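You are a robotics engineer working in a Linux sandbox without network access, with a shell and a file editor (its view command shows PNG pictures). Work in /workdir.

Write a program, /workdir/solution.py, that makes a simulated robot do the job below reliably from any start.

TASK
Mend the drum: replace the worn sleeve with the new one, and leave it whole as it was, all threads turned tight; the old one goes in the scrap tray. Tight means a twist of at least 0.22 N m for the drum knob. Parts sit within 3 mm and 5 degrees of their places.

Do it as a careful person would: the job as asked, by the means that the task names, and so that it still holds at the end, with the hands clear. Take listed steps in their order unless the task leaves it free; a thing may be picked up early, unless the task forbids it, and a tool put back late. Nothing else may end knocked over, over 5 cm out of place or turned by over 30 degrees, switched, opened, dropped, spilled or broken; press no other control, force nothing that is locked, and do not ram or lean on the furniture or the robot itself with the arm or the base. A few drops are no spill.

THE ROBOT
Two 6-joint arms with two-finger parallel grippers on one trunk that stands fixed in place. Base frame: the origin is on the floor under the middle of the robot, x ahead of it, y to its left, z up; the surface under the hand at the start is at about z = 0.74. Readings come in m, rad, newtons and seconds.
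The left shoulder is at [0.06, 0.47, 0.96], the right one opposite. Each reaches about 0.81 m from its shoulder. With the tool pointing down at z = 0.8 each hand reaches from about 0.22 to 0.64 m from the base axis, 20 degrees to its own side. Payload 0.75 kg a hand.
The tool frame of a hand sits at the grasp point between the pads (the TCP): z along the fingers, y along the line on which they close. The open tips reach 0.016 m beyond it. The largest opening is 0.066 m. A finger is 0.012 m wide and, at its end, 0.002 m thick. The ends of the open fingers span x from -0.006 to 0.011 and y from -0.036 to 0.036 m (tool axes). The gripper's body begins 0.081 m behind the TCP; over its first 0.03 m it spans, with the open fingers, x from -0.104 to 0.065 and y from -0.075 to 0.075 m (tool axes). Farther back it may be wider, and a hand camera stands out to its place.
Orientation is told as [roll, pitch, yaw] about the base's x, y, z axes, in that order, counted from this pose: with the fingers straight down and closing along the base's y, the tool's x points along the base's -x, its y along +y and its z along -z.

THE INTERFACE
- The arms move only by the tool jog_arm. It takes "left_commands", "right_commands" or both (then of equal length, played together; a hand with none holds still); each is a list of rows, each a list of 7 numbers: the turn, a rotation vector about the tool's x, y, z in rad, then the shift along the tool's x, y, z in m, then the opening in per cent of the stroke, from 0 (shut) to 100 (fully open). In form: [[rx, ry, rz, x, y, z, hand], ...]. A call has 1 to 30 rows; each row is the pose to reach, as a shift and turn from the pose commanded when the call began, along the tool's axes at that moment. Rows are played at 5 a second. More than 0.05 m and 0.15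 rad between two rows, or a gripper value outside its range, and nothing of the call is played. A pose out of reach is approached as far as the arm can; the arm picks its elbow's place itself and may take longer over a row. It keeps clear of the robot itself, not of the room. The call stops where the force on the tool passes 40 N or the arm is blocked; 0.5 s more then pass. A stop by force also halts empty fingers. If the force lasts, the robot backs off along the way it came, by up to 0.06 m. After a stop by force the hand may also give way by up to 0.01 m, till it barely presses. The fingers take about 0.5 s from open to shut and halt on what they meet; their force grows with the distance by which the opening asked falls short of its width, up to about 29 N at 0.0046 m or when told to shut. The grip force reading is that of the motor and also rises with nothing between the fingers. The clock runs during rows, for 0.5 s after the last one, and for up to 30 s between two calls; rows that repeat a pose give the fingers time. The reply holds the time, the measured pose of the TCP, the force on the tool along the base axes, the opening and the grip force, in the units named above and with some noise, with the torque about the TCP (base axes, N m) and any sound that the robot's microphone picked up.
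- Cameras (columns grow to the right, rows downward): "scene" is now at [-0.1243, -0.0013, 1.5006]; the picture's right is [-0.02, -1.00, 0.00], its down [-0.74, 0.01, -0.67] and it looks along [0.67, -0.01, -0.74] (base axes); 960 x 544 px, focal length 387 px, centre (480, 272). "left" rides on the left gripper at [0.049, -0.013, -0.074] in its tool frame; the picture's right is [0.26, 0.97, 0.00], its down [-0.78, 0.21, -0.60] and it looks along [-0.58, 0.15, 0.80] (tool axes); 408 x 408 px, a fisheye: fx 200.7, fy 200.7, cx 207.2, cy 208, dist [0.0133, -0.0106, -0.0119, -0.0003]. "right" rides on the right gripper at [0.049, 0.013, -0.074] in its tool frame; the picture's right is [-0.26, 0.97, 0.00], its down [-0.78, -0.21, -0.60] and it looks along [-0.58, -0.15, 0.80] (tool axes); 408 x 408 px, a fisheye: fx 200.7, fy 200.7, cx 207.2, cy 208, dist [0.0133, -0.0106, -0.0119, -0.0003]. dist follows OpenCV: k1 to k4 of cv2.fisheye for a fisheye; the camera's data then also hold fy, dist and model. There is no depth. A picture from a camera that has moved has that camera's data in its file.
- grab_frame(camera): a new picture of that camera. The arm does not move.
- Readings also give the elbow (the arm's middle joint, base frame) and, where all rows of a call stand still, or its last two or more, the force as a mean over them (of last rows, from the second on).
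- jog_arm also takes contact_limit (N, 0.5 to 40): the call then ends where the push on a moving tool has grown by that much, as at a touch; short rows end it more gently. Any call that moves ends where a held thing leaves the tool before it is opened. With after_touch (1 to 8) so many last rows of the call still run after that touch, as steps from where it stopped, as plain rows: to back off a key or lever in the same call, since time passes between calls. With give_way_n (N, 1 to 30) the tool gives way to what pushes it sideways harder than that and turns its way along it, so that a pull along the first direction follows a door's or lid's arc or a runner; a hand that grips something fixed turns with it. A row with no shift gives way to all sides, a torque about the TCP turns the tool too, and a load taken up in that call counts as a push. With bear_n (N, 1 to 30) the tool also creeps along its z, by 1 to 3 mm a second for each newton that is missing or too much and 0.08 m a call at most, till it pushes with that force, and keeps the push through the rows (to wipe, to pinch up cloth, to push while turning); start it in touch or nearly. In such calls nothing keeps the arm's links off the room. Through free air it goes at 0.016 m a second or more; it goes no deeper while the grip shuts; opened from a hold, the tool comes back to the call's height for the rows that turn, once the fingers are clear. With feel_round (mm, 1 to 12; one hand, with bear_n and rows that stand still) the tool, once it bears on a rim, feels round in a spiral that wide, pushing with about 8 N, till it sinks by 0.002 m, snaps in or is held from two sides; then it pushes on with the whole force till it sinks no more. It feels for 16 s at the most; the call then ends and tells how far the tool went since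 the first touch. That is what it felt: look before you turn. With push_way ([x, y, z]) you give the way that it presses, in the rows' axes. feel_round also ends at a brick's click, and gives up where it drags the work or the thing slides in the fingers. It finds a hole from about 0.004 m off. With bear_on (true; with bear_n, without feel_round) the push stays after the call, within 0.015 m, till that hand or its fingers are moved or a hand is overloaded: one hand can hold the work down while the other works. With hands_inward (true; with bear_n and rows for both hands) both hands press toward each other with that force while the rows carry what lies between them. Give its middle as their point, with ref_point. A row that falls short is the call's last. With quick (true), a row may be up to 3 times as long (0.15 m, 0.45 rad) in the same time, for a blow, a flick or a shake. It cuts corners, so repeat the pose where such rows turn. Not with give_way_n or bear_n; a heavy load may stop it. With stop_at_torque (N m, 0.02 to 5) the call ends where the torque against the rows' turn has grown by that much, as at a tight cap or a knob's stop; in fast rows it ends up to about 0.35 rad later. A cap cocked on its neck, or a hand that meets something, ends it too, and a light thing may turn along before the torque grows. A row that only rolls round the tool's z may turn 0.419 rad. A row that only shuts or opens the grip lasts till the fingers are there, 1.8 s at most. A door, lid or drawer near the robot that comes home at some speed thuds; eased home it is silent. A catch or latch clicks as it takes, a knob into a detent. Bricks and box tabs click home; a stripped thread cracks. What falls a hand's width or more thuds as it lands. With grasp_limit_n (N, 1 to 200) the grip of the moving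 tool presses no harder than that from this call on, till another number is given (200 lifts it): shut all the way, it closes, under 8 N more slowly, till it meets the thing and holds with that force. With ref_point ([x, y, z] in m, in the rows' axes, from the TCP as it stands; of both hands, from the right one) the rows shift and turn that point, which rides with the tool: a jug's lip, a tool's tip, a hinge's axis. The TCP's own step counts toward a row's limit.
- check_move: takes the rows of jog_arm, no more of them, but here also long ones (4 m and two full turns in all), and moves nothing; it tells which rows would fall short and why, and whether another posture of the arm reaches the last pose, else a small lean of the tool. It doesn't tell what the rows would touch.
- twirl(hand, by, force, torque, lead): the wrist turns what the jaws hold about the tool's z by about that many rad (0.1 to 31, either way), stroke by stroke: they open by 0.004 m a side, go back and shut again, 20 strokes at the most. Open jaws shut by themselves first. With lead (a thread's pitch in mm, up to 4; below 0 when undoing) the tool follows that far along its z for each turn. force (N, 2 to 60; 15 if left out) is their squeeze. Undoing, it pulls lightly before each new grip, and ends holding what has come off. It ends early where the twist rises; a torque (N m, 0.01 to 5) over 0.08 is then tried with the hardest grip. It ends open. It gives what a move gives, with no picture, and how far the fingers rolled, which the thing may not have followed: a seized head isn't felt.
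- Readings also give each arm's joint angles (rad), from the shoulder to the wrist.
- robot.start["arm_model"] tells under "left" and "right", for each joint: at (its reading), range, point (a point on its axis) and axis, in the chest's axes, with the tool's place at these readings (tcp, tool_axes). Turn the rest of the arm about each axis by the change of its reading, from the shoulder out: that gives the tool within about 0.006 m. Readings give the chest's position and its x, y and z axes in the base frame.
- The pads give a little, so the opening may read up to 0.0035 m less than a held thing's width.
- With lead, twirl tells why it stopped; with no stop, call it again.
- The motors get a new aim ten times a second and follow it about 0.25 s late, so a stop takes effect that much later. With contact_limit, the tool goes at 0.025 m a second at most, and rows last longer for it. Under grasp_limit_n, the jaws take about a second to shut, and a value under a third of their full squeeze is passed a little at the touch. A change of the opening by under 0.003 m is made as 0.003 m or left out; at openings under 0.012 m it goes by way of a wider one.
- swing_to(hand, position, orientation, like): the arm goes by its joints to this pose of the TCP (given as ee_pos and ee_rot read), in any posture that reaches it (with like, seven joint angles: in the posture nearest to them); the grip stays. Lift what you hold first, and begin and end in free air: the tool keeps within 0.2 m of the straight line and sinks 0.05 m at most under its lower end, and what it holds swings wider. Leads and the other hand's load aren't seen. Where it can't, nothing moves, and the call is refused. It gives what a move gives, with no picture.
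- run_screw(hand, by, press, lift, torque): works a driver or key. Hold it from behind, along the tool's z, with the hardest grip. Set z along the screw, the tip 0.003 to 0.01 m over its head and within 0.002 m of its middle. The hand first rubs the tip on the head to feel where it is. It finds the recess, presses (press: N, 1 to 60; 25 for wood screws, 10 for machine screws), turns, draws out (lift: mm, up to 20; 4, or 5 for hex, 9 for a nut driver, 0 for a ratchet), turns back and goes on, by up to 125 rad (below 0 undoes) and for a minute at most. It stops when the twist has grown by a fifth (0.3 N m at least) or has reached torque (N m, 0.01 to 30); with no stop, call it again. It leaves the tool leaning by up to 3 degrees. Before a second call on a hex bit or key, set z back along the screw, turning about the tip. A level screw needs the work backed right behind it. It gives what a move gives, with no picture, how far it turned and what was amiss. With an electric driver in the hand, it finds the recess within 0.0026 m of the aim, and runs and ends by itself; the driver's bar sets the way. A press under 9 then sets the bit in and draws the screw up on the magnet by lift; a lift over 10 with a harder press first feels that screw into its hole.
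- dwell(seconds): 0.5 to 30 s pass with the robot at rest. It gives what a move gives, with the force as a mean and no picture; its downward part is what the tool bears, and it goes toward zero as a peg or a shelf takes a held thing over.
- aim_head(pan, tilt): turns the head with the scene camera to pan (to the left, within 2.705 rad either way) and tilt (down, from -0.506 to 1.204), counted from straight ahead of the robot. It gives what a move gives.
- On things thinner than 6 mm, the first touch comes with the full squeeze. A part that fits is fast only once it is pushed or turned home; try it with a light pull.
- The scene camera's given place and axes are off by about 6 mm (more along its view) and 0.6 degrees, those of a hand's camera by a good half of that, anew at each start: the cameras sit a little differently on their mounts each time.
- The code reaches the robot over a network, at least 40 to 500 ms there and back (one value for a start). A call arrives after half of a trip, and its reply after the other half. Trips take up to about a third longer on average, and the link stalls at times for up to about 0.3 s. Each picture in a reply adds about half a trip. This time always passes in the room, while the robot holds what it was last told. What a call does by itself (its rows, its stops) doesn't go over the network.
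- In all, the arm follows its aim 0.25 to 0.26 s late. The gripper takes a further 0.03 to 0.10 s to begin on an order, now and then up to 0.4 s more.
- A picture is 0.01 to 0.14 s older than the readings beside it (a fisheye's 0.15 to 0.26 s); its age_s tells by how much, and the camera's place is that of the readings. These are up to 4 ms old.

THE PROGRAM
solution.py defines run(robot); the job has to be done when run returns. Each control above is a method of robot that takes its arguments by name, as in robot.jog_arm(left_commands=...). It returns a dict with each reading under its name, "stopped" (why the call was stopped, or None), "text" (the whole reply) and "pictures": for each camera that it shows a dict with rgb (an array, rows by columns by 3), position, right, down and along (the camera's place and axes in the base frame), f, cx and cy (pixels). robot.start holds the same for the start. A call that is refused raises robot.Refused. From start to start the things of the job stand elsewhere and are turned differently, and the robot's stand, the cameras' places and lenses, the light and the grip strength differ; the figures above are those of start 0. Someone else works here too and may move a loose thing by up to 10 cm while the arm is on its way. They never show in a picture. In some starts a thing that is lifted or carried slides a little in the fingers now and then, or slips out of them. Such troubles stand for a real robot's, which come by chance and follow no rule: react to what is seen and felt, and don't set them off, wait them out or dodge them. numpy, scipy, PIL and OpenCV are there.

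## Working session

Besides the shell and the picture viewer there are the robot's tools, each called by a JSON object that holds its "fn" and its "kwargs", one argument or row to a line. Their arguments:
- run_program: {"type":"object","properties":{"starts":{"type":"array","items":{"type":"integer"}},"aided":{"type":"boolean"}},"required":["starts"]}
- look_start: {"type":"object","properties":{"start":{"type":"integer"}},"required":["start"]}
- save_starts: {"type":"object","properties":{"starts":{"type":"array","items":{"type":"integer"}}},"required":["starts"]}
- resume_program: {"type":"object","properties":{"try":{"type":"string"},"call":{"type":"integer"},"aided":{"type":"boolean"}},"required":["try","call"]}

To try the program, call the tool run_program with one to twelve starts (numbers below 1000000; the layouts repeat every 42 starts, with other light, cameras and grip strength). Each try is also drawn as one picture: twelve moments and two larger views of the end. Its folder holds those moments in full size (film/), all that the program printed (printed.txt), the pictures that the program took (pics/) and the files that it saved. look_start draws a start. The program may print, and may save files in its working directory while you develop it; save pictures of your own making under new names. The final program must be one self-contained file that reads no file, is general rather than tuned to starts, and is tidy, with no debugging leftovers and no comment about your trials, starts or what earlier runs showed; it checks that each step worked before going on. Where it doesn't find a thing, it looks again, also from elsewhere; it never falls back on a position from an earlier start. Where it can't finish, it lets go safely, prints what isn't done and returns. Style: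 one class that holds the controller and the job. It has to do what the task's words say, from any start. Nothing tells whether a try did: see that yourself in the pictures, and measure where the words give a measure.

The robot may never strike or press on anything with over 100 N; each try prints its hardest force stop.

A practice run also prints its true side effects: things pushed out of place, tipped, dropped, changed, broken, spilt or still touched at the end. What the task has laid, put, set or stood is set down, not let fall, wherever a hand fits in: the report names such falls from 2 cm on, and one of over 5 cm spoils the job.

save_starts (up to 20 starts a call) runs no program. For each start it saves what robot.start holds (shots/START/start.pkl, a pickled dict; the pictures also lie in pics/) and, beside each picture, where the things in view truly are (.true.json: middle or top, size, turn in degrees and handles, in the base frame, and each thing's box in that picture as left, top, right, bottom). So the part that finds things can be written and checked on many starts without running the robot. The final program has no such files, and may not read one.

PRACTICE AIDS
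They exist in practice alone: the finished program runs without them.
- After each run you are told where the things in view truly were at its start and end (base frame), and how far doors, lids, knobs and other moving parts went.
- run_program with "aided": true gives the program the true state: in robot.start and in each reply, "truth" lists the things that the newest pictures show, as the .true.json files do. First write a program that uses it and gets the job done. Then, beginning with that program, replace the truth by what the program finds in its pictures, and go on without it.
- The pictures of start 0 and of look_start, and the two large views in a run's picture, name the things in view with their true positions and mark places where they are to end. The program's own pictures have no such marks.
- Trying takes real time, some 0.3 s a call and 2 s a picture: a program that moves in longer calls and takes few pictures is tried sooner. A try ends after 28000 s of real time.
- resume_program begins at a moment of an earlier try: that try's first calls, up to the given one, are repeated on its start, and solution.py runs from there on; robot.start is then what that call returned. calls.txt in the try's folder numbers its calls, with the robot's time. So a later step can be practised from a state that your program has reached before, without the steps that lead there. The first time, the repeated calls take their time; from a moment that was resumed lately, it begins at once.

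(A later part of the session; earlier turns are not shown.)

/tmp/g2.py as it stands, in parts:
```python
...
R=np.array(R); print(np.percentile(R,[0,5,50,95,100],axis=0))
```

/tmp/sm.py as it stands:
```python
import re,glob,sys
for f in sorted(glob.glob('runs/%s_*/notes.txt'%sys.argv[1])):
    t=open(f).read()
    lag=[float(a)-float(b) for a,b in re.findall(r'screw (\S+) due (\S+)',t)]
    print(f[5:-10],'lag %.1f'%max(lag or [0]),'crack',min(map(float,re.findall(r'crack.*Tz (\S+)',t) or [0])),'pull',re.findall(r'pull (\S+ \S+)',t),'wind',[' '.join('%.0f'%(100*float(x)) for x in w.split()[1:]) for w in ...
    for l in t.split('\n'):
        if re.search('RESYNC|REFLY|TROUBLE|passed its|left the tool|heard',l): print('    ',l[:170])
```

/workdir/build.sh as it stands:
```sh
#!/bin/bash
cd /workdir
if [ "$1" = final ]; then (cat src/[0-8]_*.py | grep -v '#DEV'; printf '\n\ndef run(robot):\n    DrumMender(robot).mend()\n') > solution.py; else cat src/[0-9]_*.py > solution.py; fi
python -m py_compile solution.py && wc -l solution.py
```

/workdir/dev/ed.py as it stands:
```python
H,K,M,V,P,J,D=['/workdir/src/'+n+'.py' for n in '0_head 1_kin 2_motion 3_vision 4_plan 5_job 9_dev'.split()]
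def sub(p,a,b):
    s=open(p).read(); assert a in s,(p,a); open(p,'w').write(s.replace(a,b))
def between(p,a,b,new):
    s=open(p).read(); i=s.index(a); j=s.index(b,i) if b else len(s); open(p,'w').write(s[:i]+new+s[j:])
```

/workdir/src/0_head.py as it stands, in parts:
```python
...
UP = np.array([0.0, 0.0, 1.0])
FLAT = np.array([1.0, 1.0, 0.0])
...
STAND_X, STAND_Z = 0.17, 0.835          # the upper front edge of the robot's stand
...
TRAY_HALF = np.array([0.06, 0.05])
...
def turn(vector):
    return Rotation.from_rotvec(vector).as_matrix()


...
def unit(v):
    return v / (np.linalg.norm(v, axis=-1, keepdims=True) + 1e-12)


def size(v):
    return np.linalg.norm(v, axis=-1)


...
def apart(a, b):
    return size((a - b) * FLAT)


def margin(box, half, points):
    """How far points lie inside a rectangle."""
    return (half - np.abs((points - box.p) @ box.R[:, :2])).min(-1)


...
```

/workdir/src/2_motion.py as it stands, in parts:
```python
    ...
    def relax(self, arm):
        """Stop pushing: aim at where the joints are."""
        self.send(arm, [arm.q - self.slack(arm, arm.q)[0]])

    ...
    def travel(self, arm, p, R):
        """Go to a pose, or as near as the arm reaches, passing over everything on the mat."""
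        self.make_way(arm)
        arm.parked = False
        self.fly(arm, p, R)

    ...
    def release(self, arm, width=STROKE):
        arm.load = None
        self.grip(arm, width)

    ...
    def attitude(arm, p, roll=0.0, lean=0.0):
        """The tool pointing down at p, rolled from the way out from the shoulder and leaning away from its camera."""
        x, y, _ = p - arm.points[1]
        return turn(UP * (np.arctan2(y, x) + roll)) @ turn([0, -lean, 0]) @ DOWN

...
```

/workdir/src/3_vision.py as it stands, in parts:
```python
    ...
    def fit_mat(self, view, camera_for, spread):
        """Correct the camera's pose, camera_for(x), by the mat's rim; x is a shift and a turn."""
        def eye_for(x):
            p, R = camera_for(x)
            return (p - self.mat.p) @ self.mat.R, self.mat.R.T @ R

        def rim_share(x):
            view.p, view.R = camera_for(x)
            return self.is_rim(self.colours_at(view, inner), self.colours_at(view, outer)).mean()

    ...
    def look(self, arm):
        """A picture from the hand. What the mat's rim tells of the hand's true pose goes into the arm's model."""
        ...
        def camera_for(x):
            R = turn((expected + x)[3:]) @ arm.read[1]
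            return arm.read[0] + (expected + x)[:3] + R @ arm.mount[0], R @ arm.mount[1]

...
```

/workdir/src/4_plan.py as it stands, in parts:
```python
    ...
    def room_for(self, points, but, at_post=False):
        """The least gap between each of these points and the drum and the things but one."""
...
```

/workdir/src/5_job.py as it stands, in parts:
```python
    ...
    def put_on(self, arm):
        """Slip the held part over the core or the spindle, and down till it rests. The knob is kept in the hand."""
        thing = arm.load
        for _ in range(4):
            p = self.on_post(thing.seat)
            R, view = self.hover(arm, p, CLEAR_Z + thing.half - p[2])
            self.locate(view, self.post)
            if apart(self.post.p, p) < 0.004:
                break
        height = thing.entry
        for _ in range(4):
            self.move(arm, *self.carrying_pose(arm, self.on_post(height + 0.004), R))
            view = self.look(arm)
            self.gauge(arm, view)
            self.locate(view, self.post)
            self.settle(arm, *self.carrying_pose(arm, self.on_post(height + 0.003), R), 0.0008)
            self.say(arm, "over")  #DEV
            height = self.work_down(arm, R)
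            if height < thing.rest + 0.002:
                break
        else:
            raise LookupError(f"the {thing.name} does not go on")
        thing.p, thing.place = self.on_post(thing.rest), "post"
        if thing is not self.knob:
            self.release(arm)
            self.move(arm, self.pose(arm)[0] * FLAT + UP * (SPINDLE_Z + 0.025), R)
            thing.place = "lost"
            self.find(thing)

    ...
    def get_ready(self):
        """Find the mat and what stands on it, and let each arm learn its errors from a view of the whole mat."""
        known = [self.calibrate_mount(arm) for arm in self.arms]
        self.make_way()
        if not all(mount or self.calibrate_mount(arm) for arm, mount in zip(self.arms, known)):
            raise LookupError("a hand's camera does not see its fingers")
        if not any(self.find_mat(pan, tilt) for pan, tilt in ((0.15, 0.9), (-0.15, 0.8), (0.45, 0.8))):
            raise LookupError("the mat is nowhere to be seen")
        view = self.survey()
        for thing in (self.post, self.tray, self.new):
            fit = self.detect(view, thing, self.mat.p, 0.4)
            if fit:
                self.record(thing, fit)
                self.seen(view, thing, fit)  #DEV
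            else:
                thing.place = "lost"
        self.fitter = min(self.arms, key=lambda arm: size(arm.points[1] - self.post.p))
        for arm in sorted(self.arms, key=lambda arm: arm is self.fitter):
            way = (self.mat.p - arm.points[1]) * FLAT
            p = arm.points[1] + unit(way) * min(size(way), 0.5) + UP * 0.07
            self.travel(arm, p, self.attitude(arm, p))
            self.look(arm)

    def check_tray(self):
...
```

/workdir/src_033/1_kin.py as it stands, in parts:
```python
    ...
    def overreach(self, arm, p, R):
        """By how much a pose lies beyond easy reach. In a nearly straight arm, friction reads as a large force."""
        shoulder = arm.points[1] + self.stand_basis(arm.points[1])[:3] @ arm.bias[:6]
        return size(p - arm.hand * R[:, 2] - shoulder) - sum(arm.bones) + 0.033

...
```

```bash
cd /workdir && python - <<'EOF'
exec(open('dev/ed.py').read())
sub(J,"""            way = (self.mat.p - arm.points[1]) * FLAT
            p = arm.points[1] + unit(way) * min(size(way), 0.5) + UP * 0.07
            self.travel(arm, p, self.attitude(arm, p))
            self.look(arm)
""","""            side = np.sign(arm.points[1][1])
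            for across, roll in ((0.0, 0.0), (0.0, 0.9), (0.2, 1.0)):
                way = (self.mat.p - side * across * self.mat.R[:, 1] - arm.points[1]) * FLAT
                p = arm.points[1] + unit(way) * min(size(way), 0.5) + UP * 0.07
                self.travel(arm, p, self.attitude(arm, p, side * roll))
                self.look(arm)
""")
sub(J,"learn its errors from a view of the whole mat","learn its errors from views of the whole mat")
sub(J,"""        if thing is not self.knob:
            self.release(arm)
""","""        if thing is not self.knob:
            self.relax(arm)
            self.release(arm)
""")
sub(V,'''"""Correct the camera's pose, camera_for(x), by the mat's rim; x is a shift and a turn."""''','''"""Correct the camera's pose, camera_for(x), by the mat's rim where no thing and not the stand hides it."""''')
EOF
awk 'length>120 && !/#DEV/ {print FILENAME": "FNR}' src/[0-8]*.py; cat /tmp/g2.py; time python /tmp/g2.py 0 | tail -15; ./build.sh; df -h /workdir | tail -1
```

```text
exec(open('/workdir/dev/off.py').read())
import os
k=float(sys.argv[1]); rng=np.random.default_rng(int(sys.argv[2]) if len(sys.argv)>2 else 0); R=[]
for s in sorted(map(int,os.listdir('/workdir/shots'))):
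    d=start(s);T=truth(s); m=T.get('sanding drum parts board')
    if not m: continue
    gs=[]
    for c in d['pictures'].values():
        w,g,b=rng.uniform(-1,1,3)*[0.07,0.03,0.2]*k; gs.append(np.round([w,g,b],2))
        c['rgb']=np.clip(c['rgb']*np.exp(np.array([w,g,-w])+b),0,255).astype(np.uint8)
    B=Off(Rb(d)); t=time.time()
    ok=B.find_mat(0,0); t=time.time()-t
    e=(B.mat.p-m['centre'])[:2]*1e3; a=np.degrees(turn_of(B.mat.R)[2])-m['yaw']-90
    out=[s,ok,e.round(),round(a,1),np.round(B.noted[1:],2)]; R.append([*e,a,*B.noted[1:],t]); bad=not ok or size(e)>32 or abs(a)>2.5
    Q=B.mat.R@turn(-UP*np.radians(m['yaw']+90)); tr=lambda c:B.mat.p+Q@(np.array(c)-np.r_[m['centre'][:2],MAT_Z])
    v=B.survey(); out+=['q%.2f'%v.fit.quality]
    for th in (B.post,B.tray,B.new):
        f=B.detect(v,th,B.mat.p+UP*th.half,.4)
        if NAMES[th.name] not in T: continue
        if not f: out+=[th.name,None]; bad=1; continue
        B.record(th,f)
        e=size((f.p-tr(T[NAMES[th.name]]['centre']))[:2]*1e3); bad|=e>9
        out+=[th.name[:4],int(e),f and '%.2f/%.2f'%(f.quality,f.score)]
    for A in B.arms:
        ok=B.calibrate_mount(A); q=B.noted[2]
        try: v=B.look(A); out+=['|%.2f %.2f %d'%(q,v.fit.quality,abs(v.fit.x[:3]).max()*1e3)]; bad|=q<.75 or abs(v.fit.x[:3]).max()>.035 or v.fit.quality<.3
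        except LookupError as er: out+=[er]; bad=1
    if bad: print(*out,*(gs if k else []))
R=np.array(R); print(np.percentile(R,[0,5,50,95,100],axis=0))
5 True [-14. -12.] -0.6 [0.65 0.46] q0.57 post 2 0.83/0.84 scra 1 0.94/0.96 new  3 0.65/0.95 |0.97 0.39 12 |1.00 0.16 6
19 True [-0. 22.] -0.4 [0.61 0.44] q0.56 post 2 0.83/0.88 scra 0 0.88/0.95 new  2 0.64/0.95 |1.00 0.60 4 |1.00 0.28 13
23 True [-11.   2.] -1.0 [0.72 0.49] q0.62 post 2 0.83/0.89 scra 0 0.92/0.92 new  3 0.58/0.92 |0.99 0.50 7 |1.00 0.28 10
26 True [-2.  2.] -0.4 [0.63 0.57] q0.56 post 1 0.85/0.88 scra 2 0.90/0.71 new  1 0.65/0.96 |1.00 0.62 11 |1.00 0.29 5
35 True [-5. -6.] -0.2 [0.58 0.43] q0.54 post 3 0.83/0.85 scra 2 0.97/0.88 new  3 0.71/0.96 |1.00 0.46 9 |1.00 0.25 10
421 True [-26. -22.] 0.2 [0.66 0.46] q0.59 post 3 0.90/0.90 new  2 0.64/0.95 |0.99 0.63 37 |0.97 0.37 10
445 True [-2. -6.] 0.5 [0.67 0.61] q0.61 post 1 0.85/0.88 scra 0 0.92/0.96 new  1 0.61/0.95 |1.00 0.70 9 |1.00 0.20 16
447 True [-10.  13.] 0.5 [0.73 0.45] q0.83 post 0 0.86/0.85 scra 15 0.85/0.80 new  2 0.62/0.95 |0.99 0.65 11 |1.00 0.51 12
455 True [14. 23.] -0.8 [0.64 0.42] q0.57 post 2 0.83/0.86 scra 2 0.92/0.86 new  2 0.58/0.94 |0.97 0.76 27 |1.00 0.17 11
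458 True [-10.   8.] 0.9 [0.61 0.44] q0.53 post 2 0.83/0.86 scra 2 0.89/0.95 new  4 0.55/0.83 |0.97 0.72 4 |1.00 0.28 1
[[-25.96 -23.48  -1.24   0.58   0.35   0.57]
 [-14.56 -13.31  -0.77   0.62   0.43   0.61]
 [ -1.86  -0.92   0.09   0.76   0.57   0.68]
 [ 16.95  13.55   0.68   0.81   0.75   0.74]
 [ 22.95  23.4    1.1    0.82   0.85   0.84]]
1399 solution.py
/dev/vda        252G  3.1G   79G   4% /
real	2m49.069s
user	3m46.554s
sys	0m1.516s
```

{"fn": "run_program", "kwargs": {
  "starts": [40,3062,3050,455,2023,28,39,15,30,445],
  "aided": true
}}

```text
start 40: the program ran to its end; ended at 1182 s after 829 calls; force stops 0; side effects: none; picture: runs/038_start40/film.png
truly, at the start (base frame, m): drum setting post middle [0.364, -0.069, 0.816], turned -99.0 degrees; wide steel flange middle [0.364, -0.069, 0.779], turned -99.0 degrees; new sleeve middle [0.371, 0.139, 0.769], turned 17.0 degrees; blue fine sleeve middle [0.364, -0.069, 0.839], turned -99.0 degrees; thick alloy flange middle [0.364, -0.069, 0.864], turned -99.0 degrees; drum knob middle [0.364, -0.069, 0.88], turned -99.0 degrees; worn sleeve middle [0.364, -0.069, 0.801], turned -99.0 degrees; scrap tray top [0.39, -0.22, 0.754], turned -89.0 degrees; sanding drum parts board middle [0.325, 0.029, 0.745], turned -89.0 degrees; scrap tray middle [0.39, -0.22, 0.764], turned -89.0 degrees; sanding drum leaflet middle [0.657, -0.085, 0.873], turned -80.0 degrees
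truly, at the end (base frame, m): drum setting post middle [0.366, -0.066, 0.816], turned -100.0 degrees; wide steel flange middle [0.366, -0.066, 0.779], turned -99.0 degrees; new sleeve middle [0.365, -0.066, 0.801], turned -26.0 degrees; blue fine sleeve middle [0.365, -0.066, 0.839], turned -138.0 degrees; thick alloy flange middle [0.366, -0.066, 0.863], turned -111.0 degrees; drum knob middle [0.366, -0.066, 0.88], turned -39.0 degrees; worn sleeve middle [0.388, -0.22, 0.773], turned -19.0 degrees; scrap tray top [0.39, -0.219, 0.754], turned -89.0 degrees; scrap tray middle [0.39, -0.219, 0.764], turned -89.0 degrees
An attempt to put the worn sleeve in the tray failed, as the worn sleeve is not where it was.
An attempt to put the worn sleeve in the tray failed, as the worn sleeve is not where it was.
An attempt to check the tray failed, as the worn sleeve is not where it was.
The drum is mended, and the worn sleeve is in the scrap tray.

start 3062: the program ran to its end; ended at 808 s after 527 calls; force stops 0; side effects: none; picture: runs/038_start3062/film.png
truly, at the start (base frame, m): drum setting post middle [0.36, 0.17, 0.816], turned -113.0 degrees; wide steel flange middle [0.36, 0.17, 0.779], turned -113.0 degrees; new sleeve middle [0.349, 0.41, 0.769], turned 74.0 degrees; blue fine sleeve middle [0.36, 0.17, 0.839], turned -113.0 degrees; thick alloy flange middle [0.36, 0.17, 0.864], turned -113.0 degrees; drum knob middle [0.36, 0.17, 0.88], turned -113.0 degrees; worn sleeve middle [0.36, 0.17, 0.801], turned -113.0 degrees; scrap tray top [0.384, -0.14, 0.754], turned -93.0 degrees; sanding drum parts board middle [0.335, 0.113, 0.745], turned -93.0 degrees; scrap tray middle [0.384, -0.14, 0.764], turned -93.0 degrees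; blue work t-shirt middle [0.662, 0.38, 0.784], its own corners (two of the hem, then the upper outer ends) [[0.568, 0.372, 0.743], [0.672, 0.398, 0.742], [0.581, 0.251, 0.752], [0.593, 0.439, 0.741]], the middle of its top edge [0.772, 0.348, 0.745], 12% lying open; sanding drum leaflet middle [0.665, -0.081, 0.873], turned -84.0 degrees
truly, at the end (base frame, m): drum setting post middle [0.363, 0.167, 0.816], turned -114.0 degrees; wide steel flange middle [0.363, 0.167, 0.779], turned -115.0 degrees; new sleeve middle [0.362, 0.167, 0.801], turned 42.0 degrees; blue fine sleeve middle [0.363, 0.167, 0.839], turned -116.0 degrees; thick alloy flange middle [0.363, 0.167, 0.863], turned -117.0 degrees; drum knob middle [0.363, 0.167, 0.88], turned -25.0 degrees; worn sleeve middle [0.385, -0.14, 0.773], turned -156.0 degrees; scrap tray top [0.384, -0.14, 0.754], turned -93.0 degrees
The drum is mended, and the worn sleeve is in the scrap tray.

start 3050: the program ran to its end; ended at 723 s after 538 calls; force stops 0; side effects: none; picture: runs/038_start3050/film.png
truly, at the start (base frame, m): drum setting post middle [0.382, 0.078, 0.816], turned -81.0 degrees; wide steel flange middle [0.382, 0.078, 0.779], turned -81.0 degrees; new sleeve middle [0.251, 0.177, 0.769], turned -106.0 degrees; blue fine sleeve middle [0.382, 0.078, 0.839], turned -81.0 degrees; thick alloy flange middle [0.382, 0.078, 0.864], turned -81.0 degrees; drum knob middle [0.382, 0.078, 0.88], turned -81.0 degrees; worn sleeve middle [0.382, 0.078, 0.801], turned -81.0 degrees; scrap tray top [0.369, -0.15, 0.754], turned -93.0 degrees; scrap tray middle [0.369, -0.15, 0.764], turned -93.0 degrees; sanding drum parts board middle [0.323, 0.103, 0.745], turned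 -93.0 degrees
truly, at the end (base frame, m): drum setting post middle [0.385, 0.075, 0.816], turned -81.0 degrees; wide steel flange middle [0.385, 0.075, 0.779], turned -81.0 degrees; new sleeve middle [0.385, 0.075, 0.801], turned -118.0 degrees; blue fine sleeve middle [0.385, 0.074, 0.839], turned -83.0 degrees; thick alloy flange middle [0.385, 0.075, 0.863], turned -81.0 degrees; drum knob middle [0.385, 0.075, 0.88], turned -134.0 degrees; worn sleeve middle [0.365, -0.151, 0.773], turned -115.0 degrees; scrap tray top [0.369, -0.15, 0.754], turned -93.0 degrees; scrap tray middle [0.369, -0.15, 0.764], turned -93.0 degrees
The drum is mended, and the worn sleeve is in the scrap tray.

start 455: the program ran to its end; ended at 616 s after 486 calls; force stops 0; side effects: none; picture: runs/038_start455/film.png
truly, at the start (base frame, m): drum setting post middle [0.404, 0.182, 0.816], turned -133.0 degrees; wide steel flange middle [0.404, 0.182, 0.779], turned -133.0 degrees; new sleeve middle [0.324, 0.374, 0.769], turned 133.0 degrees; blue fine sleeve middle [0.404, 0.182, 0.839], turned -133.0 degrees; thick alloy flange middle [0.404, 0.182, 0.864], turned -133.0 degrees; drum knob middle [0.404, 0.182, 0.88], turned -133.0 degrees; worn sleeve middle [0.404, 0.182, 0.801], turned -133.0 degrees; scrap tray top [0.375, -0.003, 0.754], turned -91.0 degrees; scrap tray middle [0.375, -0.003, 0.764], turned -91.0 degrees; sanding drum parts board middle [0.319, 0.248, 0.745], turned -91.0 degrees; sanding drum leaflet middle [0.661, 0.055, 0.873], turned -98.0 degrees; blue work t-shirt middle [0.662, 0.529, 0.784], its own corners (two of the hem, then the upper outer ends) [[0.568, 0.521, 0.743], [0.672, 0.547, 0.742], [0.581, 0.401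, 0.752], [0.593, 0.589, 0.741]], the middle of its top edge [0.772, 0.497, 0.745], 12% lying open
truly, at the end (base frame, m): drum setting post middle [0.408, 0.18, 0.816], turned -133.0 degrees; wide steel flange middle [0.408, 0.179, 0.779], turned -133.0 degrees; new sleeve middle [0.408, 0.179, 0.801], turned 109.0 degrees; blue fine sleeve middle [0.408, 0.18, 0.839], turned -134.0 degrees; thick alloy flange middle [0.408, 0.179, 0.863], turned -133.0 degrees; drum knob middle [0.408, 0.18, 0.88], turned -78.0 degrees; worn sleeve middle [0.377, -0.004, 0.773], turned 106.0 degrees; scrap tray top [0.375, -0.003, 0.754], turned -91.0 degrees; sanding drum parts board middle [0.32, 0.247, 0.745], turned -91.0 degrees
The drum is mended, and the worn sleeve is in the scrap tray.

start 2023: the program ran to its end; ended at 722 s after 518 calls; force stops 0; side effects: none; picture: runs/038_start2023/film.png
truly, at the start (base frame, m): drum setting post middle [0.317, 0.21, 0.816], turned -38.0 degrees; wide steel flange middle [0.317, 0.21, 0.779], turned -38.0 degrees; new sleeve middle [0.383, 0.416, 0.769], turned -94.0 degrees; blue fine sleeve middle [0.317, 0.21, 0.839], turned -38.0 degrees; thick alloy flange middle [0.317, 0.21, 0.864], turned -38.0 degrees; drum knob middle [0.317, 0.21, 0.88], turned -38.0 degrees; worn sleeve middle [0.317, 0.21, 0.801], turned -38.0 degrees; scrap tray top [0.374, -0.064, 0.754], turned -90.0 degrees; scrap tray middle [0.374, -0.064, 0.764], turned -90.0 degrees; sanding drum parts board middle [0.313, 0.185, 0.745], turned -90.0 degrees; sanding drum leaflet middle [0.663, 0.072, 0.873], turned -96.0 degrees
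truly, at the end (base frame, m): drum setting post middle [0.321, 0.207, 0.816], turned -39.0 degrees; wide steel flange middle [0.321, 0.206, 0.779], turned -39.0 degrees; new sleeve middle [0.32, 0.206, 0.801], turned -131.0 degrees; blue fine sleeve middle [0.321, 0.207, 0.839], turned -40.0 degrees; thick alloy flange middle [0.32, 0.207, 0.863], turned -33.0 degrees; drum knob middle [0.321, 0.207, 0.88], turned 52.0 degrees; worn sleeve middle [0.372, -0.062, 0.773], turned -73.0 degrees; scrap tray top [0.374, -0.065, 0.754], turned -90.0 degrees; sanding drum parts board middle [0.314, 0.184, 0.745], turned -90.0 degrees
The drum is mended, and the worn sleeve is in the scrap tray.

start 28: the program ran to its end; ended at 1218 s after 763 calls; force stops 0; side effects: none; picture: runs/038_start28/film.png
truly, at the start (base frame, m): drum setting post middle [0.446, 0.021, 0.816], turned -121.0 degrees; wide steel flange middle [0.446, 0.021, 0.779], turned -121.0 degrees; new sleeve middle [0.512, 0.213, 0.769], turned -13.0 degrees; blue fine sleeve middle [0.446, 0.021, 0.839], turned -121.0 degrees; thick alloy flange middle [0.446, 0.021, 0.864], turned -121.0 degrees; drum knob middle [0.446, 0.021, 0.88], turned -121.0 degrees; worn sleeve middle [0.446, 0.021, 0.801], turned -121.0 degrees; scrap tray top [0.486, -0.141, 0.754], turned -89.0 degrees; sanding drum parts board middle [0.421, 0.108, 0.745], turned -89.0 degrees; scrap tray middle [0.486, -0.141, 0.764], turned -89.0 degrees
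truly, at the end (base frame, m): drum setting post middle [0.45, 0.015, 0.816], turned -120.0 degrees; wide steel flange middle [0.451, 0.015, 0.779], turned -122.0 degrees; new sleeve middle [0.451, 0.015, 0.801], turned -35.0 degrees; blue fine sleeve middle [0.451, 0.015, 0.839], turned -121.0 degrees; thick alloy flange middle [0.451, 0.014, 0.863], turned -122.0 degrees; drum knob middle [0.45, 0.015, 0.88], turned 38.0 degrees; worn sleeve middle [0.486, -0.142, 0.773], turned -157.0 degrees; scrap tray top [0.486, -0.141, 0.754], turned -89.0 degrees
The drum is mended, and the worn sleeve is in the scrap tray.

start 39: the program ran to its end; ended at 736 s after 584 calls; force stops 0; side effects: none; picture: runs/038_start39/film.png
truly, at the start (base frame, m): drum setting post middle [0.457, -0.066, 0.816], turned -111.0 degrees; wide steel flange middle [0.457, -0.066, 0.779], turned -111.0 degrees; new sleeve middle [0.526, 0.264, 0.769], turned -118.0 degrees; blue fine sleeve middle [0.457, -0.066, 0.839], turned -111.0 degrees; thick alloy flange middle [0.457, -0.066, 0.864], turned -111.0 degrees; drum knob middle [0.457, -0.066, 0.88], turned -111.0 degrees; worn sleeve middle [0.457, -0.066, 0.801], turned -111.0 degrees; scrap tray top [0.502, -0.23, 0.754], turned -91.0 degrees; sanding drum parts board middle [0.447, 0.021, 0.745], turned -91.0 degrees; scrap tray middle [0.502, -0.23, 0.764], turned -91.0 degrees
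truly, at the end (base frame, m): drum setting post middle [0.455, -0.068, 0.816], turned -116.0 degrees; wide steel flange middle [0.455, -0.068, 0.779], turned -115.0 degrees; rubber drum core middle [0.455, -0.068, 0.82], turned -115.0 degrees; new sleeve middle [0.455, -0.068, 0.801], turned -171.0 degrees; blue fine sleeve middle [0.455, -0.068, 0.839], turned -116.0 degrees; thick alloy flange middle [0.455, -0.068, 0.863], turned -81.0 degrees; drum knob middle [0.455, -0.068, 0.88], turned -179.0 degrees; worn sleeve middle [0.503, -0.229, 0.773], turned -132.0 degrees; scrap tray top [0.503, -0.23, 0.754], turned -91.0 degrees; scrap tray middle [0.503, -0.23, 0.764], turned -91.0 degrees
An attempt to take the flange off failed, as the flange slipped out of the fingers.
The drum is mended, and the worn sleeve is in the scrap tray.

start 15: the program ran to its end; ended at 764 s after 569 calls; force stops 0; side effects: none; picture: runs/038_start15/film.png
truly, at the start (base frame, m): drum setting post middle [0.413, 0.06, 0.816], turned -70.0 degrees; wide steel flange middle [0.413, 0.06, 0.779], turned -70.0 degrees; new sleeve middle [0.576, 0.078, 0.769], turned -40.0 degrees; blue fine sleeve middle [0.413, 0.06, 0.839], turned -70.0 degrees; thick alloy flange middle [0.413, 0.06, 0.864], turned -70.0 degrees; drum knob middle [0.413, 0.06, 0.88], turned -70.0 degrees; worn sleeve middle [0.413, 0.06, 0.801], turned -70.0 degrees; scrap tray top [0.532, -0.176, 0.754], turned -90.0 degrees; scrap tray middle [0.532, -0.176, 0.764], turned -90.0 degrees; sanding drum parts board middle [0.471, 0.073, 0.745], turned -90.0 degrees
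truly, at the end (base frame, m): drum setting post middle [0.416, 0.056, 0.816], turned -70.0 degrees; wide steel flange middle [0.416, 0.056, 0.779], turned -70.0 degrees; new sleeve middle [0.416, 0.055, 0.801], turned -160.0 degrees; blue fine sleeve middle [0.415, 0.056, 0.839], turned -97.0 degrees; thick alloy flange middle [0.416, 0.056, 0.863], turned -67.0 degrees; drum knob middle [0.416, 0.056, 0.88], turned -74.0 degrees; worn sleeve middle [0.53, -0.176, 0.773], turned -87.0 degrees; scrap tray top [0.532, -0.177, 0.754], turned -90.0 degrees
The drum is mended, and the worn sleeve is in the scrap tray.

start 30: the program ran to its end; ended at 703 s after 565 calls; force stops 0; side effects: none; picture: runs/038_start30/film.png
truly, at the start (base frame, m): drum setting post middle [0.466, 0.155, 0.816], turned -108.0 degrees; wide steel flange middle [0.466, 0.155, 0.779], turned -108.0 degrees; new sleeve middle [0.603, 0.177, 0.769], turned -132.0 degrees; blue fine sleeve middle [0.466, 0.155, 0.839], turned -108.0 degrees; thick alloy flange middle [0.466, 0.155, 0.864], turned -108.0 degrees; drum knob middle [0.466, 0.155, 0.88], turned -108.0 degrees; worn sleeve middle [0.466, 0.155, 0.801], turned -108.0 degrees; scrap tray top [0.55, -0.129, 0.754], turned -87.0 degrees; sanding drum parts board middle [0.476, 0.117, 0.745], turned -87.0 degrees; scrap tray middle [0.55, -0.129, 0.764], turned -87.0 degrees
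truly, at the end (base frame, m): drum setting post middle [0.469, 0.152, 0.816], turned -108.0 degrees; wide steel flange middle [0.469, 0.152, 0.779], turned -107.0 degrees; new sleeve middle [0.468, 0.152, 0.801], turned -141.0 degrees; blue fine sleeve middle [0.468, 0.152, 0.839], turned -107.0 degrees; thick alloy flange middle [0.469, 0.153, 0.863], turned -100.0 degrees; drum knob middle [0.469, 0.152, 0.88], turned -26.0 degrees; worn sleeve middle [0.551, -0.129, 0.773], turned -145.0 degrees; scrap tray top [0.55, -0.129, 0.754], turned -87.0 degrees
The drum is mended, and the worn sleeve is in the scrap tray.

start 445: the program ran to its end; ended at 680 s after 542 calls; force stops 0; side effects: none; picture: runs/038_start445/film.png
truly, at the start (base frame, m): drum setting post middle [0.352, 0.077, 0.816], turned -111.0 degrees; wide steel flange middle [0.352, 0.077, 0.779], turned -111.0 degrees; new sleeve middle [0.422, 0.261, 0.769], turned -99.0 degrees; blue fine sleeve middle [0.352, 0.077, 0.839], turned -111.0 degrees; thick alloy flange middle [0.352, 0.077, 0.864], turned -111.0 degrees; drum knob middle [0.352, 0.077, 0.88], turned -111.0 degrees; worn sleeve middle [0.352, 0.077, 0.801], turned -111.0 degrees; scrap tray top [0.389, -0.102, 0.754], turned -93.0 degrees; scrap tray middle [0.389, -0.102, 0.764], turned -93.0 degrees; sanding drum parts board middle [0.344, 0.151, 0.745], turned -93.0 degrees; sanding drum leaflet middle [0.676, -0.036, 0.873], turned -97.0 degrees; blue work t-shirt middle [0.662, 0.43, 0.784], its own corners (two of the hem, then the upper outer ends) [[0.568, 0.422, 0.743], [0.672, 0.448, 0.742], [0.581, 0.301, 0.752], [0.593, 0.489, 0.741]], the middle of its top edge [0.772, 0.398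, 0.745], 12% lying open
truly, at the end (base frame, m): drum setting post middle [0.355, 0.073, 0.816], turned -115.0 degrees; wide steel flange middle [0.355, 0.072, 0.779], turned -115.0 degrees; new sleeve middle [0.355, 0.073, 0.801], turned -126.0 degrees; blue fine sleeve middle [0.355, 0.073, 0.839], turned -114.0 degrees; thick alloy flange middle [0.355, 0.073, 0.863], turned -104.0 degrees; drum knob middle [0.355, 0.073, 0.88], turned -31.0 degrees; worn sleeve middle [0.39, -0.103, 0.773], turned -94.0 degrees; scrap tray top [0.389, -0.102, 0.754], turned -93.0 degrees
The drum is mended, and the worn sleeve is in the scrap tray.
```

```bash
cd /workdir && python /tmp/sm.py 038 | cut -c1-220; grep -n "worn\|TROUBLE\|PLAN" runs/038_start40/notes.txt | cut -c1-200 | head -70
```

```text
038_start15 lag 1.6 crack -0.05 pull ['7.93 1.7', '8.32 6.7'] wind ['31 54 62'] work 10
038_start2023 lag 1.4 crack -0.14 pull ['7.73 5.5'] wind ['33 46 67 75'] work 9
038_start28 lag 1.6 crack -0.23 pull ['8.34 0.3', '8.71 8.3'] wind ['8 38 43 62 65'] work 10
038_start30 lag 1.4 crack -0.11 pull ['7.91 4.6'] wind ['16 25 56 77'] work 13
038_start3050 lag 1.3 crack -0.14 pull ['8.72 4.9'] wind ['27 46 65 77'] work 9
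038_start3062 lag 1.3 crack -0.11 pull ['7.56 3.7'] wind ['19 51 76'] work 14
038_start39 lag 2.2 crack -0.13 pull ['9.12 8.2'] wind ['13 37 49 44 23 38 68 65'] work 10
     176 t239 HEARD ['heard: thud', 'stopped in row 9 (right hand): the held thing left the tool; the commanded pose is now the measured one'] [-3.8, -2.7, -2.9]
     176 t239 TROUBLE LookupError('the flange slipped out of the fingers') ['attempt', 'bring', 'set_down', 'hover', 'travel', 'fly', 'follow', 'send', 'play', 'play']
038_start40 lag 1.5 crack -0.11 pull ['7.63 5.3'] wind ['27 43 58 68'] work 14
     231 t319 TROUBLE LookupError('the worn sleeve is not where it was') ['attempt', 'bring', 'set_down', 'locate']
     328 t483 TROUBLE LookupError('the worn sleeve is not where it was') ['attempt', 'bring', 'set_down', 'locate']
     729 t1031 TROUBLE LookupError('the worn sleeve is not where it was') ['attempt', 'check_tray', 'locate']
038_start445 lag 1.5 crack -0.08 pull ['7.80 5.1'] wind ['13 39 58 60'] work 11
038_start455 lag 1.8 crack -0.18 pull ['7.83 4.9'] wind ['8 33 51 70'] work 8
39:147 t214 PLAN flange mat right 0.0 [ 0.268 -0.117  0.755]
48:178 t250 PLAN blue sleeve mat right 0.0 [ 0.39  -0.194  0.769]
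57:206 t284 PLAN worn sleeve tray right 0.0 None
61:218 t299 gripped worn sleeve [367.1 -52.3 812.3] [0.2 0. ] roll 0.001 w 0.05 Fz 2.9 Tz 0.04
62:221 t304   pic43 m0.15 worn sleeve [366.7 -53.  914.6] q0.77 true [0.364, -0.067, 0.914] -99.0 0 held [ 1.4 -0.3 11.1] [-0.1 -0.1]
63:224 t309   pic44 m0.33 worn sleeve [ 393.7 -207.2  862.5] q0.92 true [0.391, -0.221, 0.862] -49.0 0 held [ 1.3 -0.3 11.1] [-0.3 -0.1]
66:231 t319   pic45 m0.29 worn sleeve [ 391.8 -222.6  771. ] q0.35 true [0.39, -0.241, 0.779] 7.0 90
67:231 t319 TROUBLE LookupError('the worn sleeve is not where it was') ['attempt', 'bring', 'set_down', 'locate']
68:232 t319 TRUTH post [0.365, -0.069, 0.816] -99.0 0; scrap tray [0.39, -0.22, 0.764] -89.0 0; knob [0.284, -0.191, 0.761] 103.0 0; flange [0.265, -0.129, 0.755] -84.0 0; blue sleeve [0.389, -0.194, 
69:240 t334   pic47 m0.23 worn sleeve [264.7 383.  766.1] q0.42 true [0.39, -0.241, 0.779] 7.0 90
71:244 t342   pic48 m0.18 worn sleeve [ 394.3 -229.9  777.8] q0.41 true [0.39, -0.241, 0.779] 7.0 90
73:247 t346   pic49 m0.22 worn sleeve [ 393.7 -230.8  777.8] q0.49 true [0.39, -0.241, 0.779] 7.0 90
75:250 t351   pic50 m0.17 worn sleeve [ 394.3 -231.2  779.9] q0.54 true [0.39, -0.241, 0.779] 7.0 90
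77:254 t360   pic51 m0.62 worn sleeve [339.2 -49.1 879.7] q0.42 true [0.39, -0.241, 0.779] 7.0 90
79:257 t365   pic52 m0.30 worn sleeve [173.6 -27.8 767. ] q0.36 true [0.39, -0.241, 0.779] 7.0 90
81:260 t371   pic53 m0.49 worn sleeve [419.1 235.9 776.7] q0.33 true [0.39, -0.241, 0.779] 7.0 90
83:263 t375   pic54 m0.37 worn sleeve [207.6 230.3 776.8] q0.40 true [0.39, -0.241, 0.779] 7.0 90
85:265 t377 PLAN worn sleeve tray right -0.3 [0.303 0.084 0.781]
86:270 t388   pic56 m0.25 worn sleeve [ 393.  -227.7  777.8] q0.63 true [0.39, -0.241, 0.779] 7.0 90
87:273 t392   pic57 m0.16 worn sleeve [ 393.  -227.3  777.8] q0.66 true [0.39, -0.241, 0.779] 7.0 90
88:277 t397 gripped worn sleeve [ 391.6 -223.9  784.6] [  2.6 -16.9] roll 1.075 w 0.0489 Fz 5.5 Tz -0.04
89:280 t400   pic58 m0.08 worn sleeve [ 392.9 -226.4  797.6] q0.64 true [0.39, -0.24, 0.798] 7.0 90 held [ 1.2 -0.5  7.2] [55.2  0.5]
90:284 t408   pic59 m0.10 worn sleeve [300.7  82.3 799.5] q0.53 true [0.298, 0.067, 0.799] 3.0 139 held [ 1.4 -0.5  7. ] [54.7  0.8]
92:290 t414   pic60 m0.33 worn sleeve [293.2  64.  769.1] q0.92 true [0.3, 0.07, 0.781] 0.0 133
93:292 t416 PLAN worn sleeve tray right 0.0 None
94:296 t428   pic62 m0.04 worn sleeve [291.8  62.8 768.6] q0.81 true [0.3, 0.07, 0.781] 0.0 133
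95:301 t443   pic63 m0.18 worn sleeve [292.8  62.3 768.9] q0.94 true [0.3, 0.07, 0.781] 0.0 133
96:305 t447   pic64 m0.18 worn sleeve [292.9  62.6 768.7] q0.80 true [0.3, 0.07, 0.781] 0.0 133
97:308 t451 gripped worn sleeve [296.5  62.5 779.8] [ 0.1 -0.1] roll -1.344 w 0.0497 Fz 4.9 Tz -0.01
98:311 t454   pic65 m0.17 worn sleeve [295.3  65.1 793. ] q0.85 true [0.293, 0.053, 0.793] 10.0 180 held [ 2.7 -0.4 11.6] [-0.3 -0.4]
99:315 t463   pic66 m0.43 worn sleeve [ 394.  -208.8  864.7] q0.86 true [0.39, -0.223, 0.865] 119.0 180 held [ 2.7 -0.5 11.7] [-0.2 -0.1]
101:318 t468   pic67 m0.19 worn sleeve [ 395.1 -236.5  863.2] q0.88 true [0.391, -0.25, 0.864] 90.0 180 held [ 2.6 -0.4 11.9] [-0.1 -0.1]
103:321 t474   pic68 m0.40 worn sleeve [ 391.8 -205.6  863.3] q0.89 true [0.389, -0.22, 0.864] 119.0 180 held [ 2.7 -0.4 11.6] [-0.1 -0.3]
106:328 t483   pic69 m0.30 worn sleeve [ 395.6 -218.3  771. ] q0.36 true [0.393, -0.234, 0.779] -172.0 90
107:328 t483 TROUBLE LookupError('the worn sleeve is not where it was') ['attempt', 'bring', 'set_down', 'locate']
108:329 t483 TRUTH post [0.365, -0.069, 0.816] -99.0 0; scrap tray [0.39, -0.22, 0.764] -89.0 0; knob [0.284, -0.191, 0.761] 103.0 0; flange [0.265, -0.129, 0.755] -84.0 0; blue sleeve [0.387, -0.188,
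109:337 t498   pic71 m0.23 worn sleeve [261.4 380.2 767. ] q0.44 true [0.393, -0.234, 0.779] -172.0 90
111:341 t506   pic72 m0.18 worn sleeve [ 398.5 -224.3  777.8] q0.46 true [0.393, -0.234, 0.779] -172.0 90
113:344 t510   pic73 m0.22 worn sleeve [ 397.5 -220.2  777.8] q0.53 true [0.393, -0.234, 0.779] -172.0 90
115:347 t515   pic74 m0.17 worn sleeve [ 397.3 -221.3  779.9] q0.48 true [0.393, -0.234, 0.779] -172.0 90
117:351 t524   pic75 m0.62 worn sleeve [383.3 -16.5 779.8] q0.33 true [0.393, -0.234, 0.779] -172.0 90
119:354 t529   pic76 m0.30 worn sleeve [171.9   6.9 769.6] q0.35 true [0.393, -0.234, 0.779] -172.0 90
121:357 t534   pic77 m0.49 worn sleeve [418.6 241.2 778.2] q0.43 true [0.393, -0.234, 0.779] -172.0 90
123:360 t539   pic78 m0.38 worn sleeve [198.3 244.1 774.4] q0.40 true [0.393, -0.234, 0.779] -172.0 90
126:362 t541 PLAN worn sleeve tray right -0.45 [0.303 0.084 0.781]
127:366 t551   pic80 m0.16 worn sleeve [ 396.6 -221.   779.1] q0.61 true [0.393, -0.234, 0.779] -172.0 90
128:369 t554   pic81 m0.08 worn sleeve [ 396.6 -220.8  778.8] q0.62 true [0.393, -0.234, 0.779] -172.0 90
129:373 t560 gripped worn sleeve [ 396.7 -225.   784.8] [-3.5 24.7] roll -2.061 w 0.0489 Fz 4.1 Tz -0.03
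130:376 t562   pic82 m0.03 worn sleeve [ 396.6 -221.3  798.4] q0.56 true [0.394, -0.235, 0.798] -173.0 90 held [ 1.1 -0.4  7.2] [-51.2   0.4]
131:380 t574   pic83 m0.20 worn sleeve [300.6  80.7 792.3] q0.50 true [0.298, 0.066, 0.792] -99.0 137 held [ 5.4 -0.5 12.3] [-51.3  -0.2]
133:386 t581   pic84 m0.39 worn sleeve [293.3  61.9 768.5] q0.90 true [0.291, 0.048, 0.769] -103.0 180
134:388 t583 PLAN worn sleeve tray right 0.0 None
135:392 t591   pic86 m0.21 worn sleeve [293.2  60.6 768.3] q0.87 true [0.291, 0.048, 0.769] -103.0 180
136:395 t599   pic87 m0.23 worn sleeve [292.9  61.  768.7] q0.86 true [0.291, 0.048, 0.769] -103.0 180
137:399 t604   pic88 m0.18 worn sleeve [293.1  61.  768.9] q0.82 true [0.291, 0.048, 0.769] -103.0 180
138:403 t609 gripped worn sleeve [294.1  61.9 779.2] [ 0.  -0.1] roll -0.596 w 0.0497 Fz 2.8 Tz 0.05
139:406 t612   pic89 m0.15 worn sleeve [294.2  62.5 789.2] q0.87 true [0.292, 0.049, 0.79] -103.0 180 held [ 1.  -0.5 10.9] [-0.2 -0.4]
140:409 t618   pic90 m0.38 worn sleeve [ 395.9 -207.4  864.1] q0.81 true [0.392, -0.221, 0.865] -53.0 180 held [ 0.9 -0.4 11.1] [-0.1 -0.2]
143:416 t627   pic91 m0.25 worn sleeve [ 393.2 -214.   771. ] q0.42 true [0.39, -0.232, 0.779] -9.0 90
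144:419 t630 PLAN new sleeve post left 0.0 [0.265 0.003 0.769]
153:448 t669 PLAN new sleeve post right 0.0 None
170:489 t726 PLAN blue sleeve post right 0.0 None
186:522 t775 PLAN flange post right 0.0 None
208:564 t824 PLAN knob post right 0.0 None
255:729 t1031   pic141 m0.18 worn sleeve [ 399.7 -217.4  771.6] q0.24 true [0.39, -0.232, 0.78] -9.0 90
256:729 t1031 TROUBLE LookupError('the worn sleeve is not where it was') ['attempt', 'check_tray', 'locate']
257:730 t1031 TRUTH post [0.366, -0.066, 0.816] -100.0 0; scrap tray [0.39, -0.219, 0.764] -89.0 0; knob [0.366, -0.066, 0.88] -39.0 0; flange [0.366, -0.066, 0.863] -111.0 0; blue sleeve [0.365, -0.0
258:736 t1041   pic143 m0.22 worn sleeve [257.5 377.9 774.7] q0.46 true [0.39, -0.232, 0.78] -9.0 90
260:740 t1049   pic144 m0.17 worn sleeve [ 395.  -218.9  777.8] q0.50 true [0.39, -0.232, 0.78] -9.0 90
262:743 t1053   pic145 m0.21 worn sleeve [ 391.7 -220.8  777.8] q0.40 true [0.39, -0.232, 0.78] -9.0 90
```

```bash
cd /workdir && python - <<'EOF'
exec(open('dev/ed.py').read())
between(P,"        room = np.min([self.room_for(spots, thing)","            if (all(self.overreach(arm, spot","""        room = np.min([self.room_for(spots, thing), apart(spots, self.post.p) - 0.075,
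                       -margin(self.tray, TRAY_HALF, spots), spots[:, 0] - STAND_X - 0.01], 0)
        cramped = (20 * np.maximum(0.06 - room, 0) + 10 * np.maximum(STAND_X + 0.11 - spots[:, 0], 0)
                   + np.any([apart(spots, arm.points[1]) < 0.28 for arm, _ in ways], 0))
        for spot in spots[room > 0.042][np.argsort((apart(spots, near) + cramped)[room > 0.042])]:
""")
EOF
sed -n '/def free_spot/,/return None/p' src/4_plan.py; ls shots | sort -n | tr '\n' ' '; rm -rf runs/038_*/pics
```

```text
    def free_spot(self, thing, near, ways):
        """The nearest place on the mat with room for the thing that all these arms and leans serve, or None."""
        spots = grid(*[np.arange(0.04 - half, half - 0.039, 0.02) for half in MAT_HALF], [thing.half + thing.tipped])
        spots = self.mat.p + spots @ self.mat.R.T
        room = np.min([self.room_for(spots, thing), apart(spots, self.post.p) - 0.075,
                       -margin(self.tray, TRAY_HALF, spots), spots[:, 0] - STAND_X - 0.01], 0)
        cramped = (20 * np.maximum(0.06 - room, 0) + 10 * np.maximum(STAND_X + 0.11 - spots[:, 0], 0)
                   + np.any([apart(spots, arm.points[1]) < 0.28 for arm, _ in ways], 0))
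        for spot in spots[room > 0.042][np.argsort((apart(spots, near) + cramped)[room > 0.042])]:
            if (all(self.overreach(arm, spot, self.attitude(arm, spot, 0, max(lean, 0))) < -0.015 for arm, lean in ways)
                    and all(self.approach(arm, thing, spot, lean, least=EASY) is not None for arm, lean in ways)):
                return spot
        return None
0 1 2 3 4 5 6 7 8 9 10 11 12 13 14 15 16 17 18 19 20 21 22 23 24 25 26 27 28 29 30 31 32 33 34 35 36 37 38 39 62 420 421 422 423 424 425 426 427 428 429 430 431 432 433 434 435 436 437 438 439 440 441 442 443 444 445 446 447 448 449 450 451 452 453 454 455 456 457 458 459 
```

{"fn": "save_starts", "kwargs": {
  "starts": [40,41,82,83]
}}

```text
shots/40: start.pkl, pics/000_scene.true.json, pics/000_right.true.json, pics/000_left.true.json
shots/41: start.pkl, pics/000_scene.true.json, pics/000_right.true.json, pics/000_left.true.json
shots/82: start.pkl, pics/000_scene.true.json, pics/000_right.true.json, pics/000_left.true.json
shots/83: start.pkl, pics/000_scene.true.json, pics/000_right.true.json, pics/000_left.true.json
```

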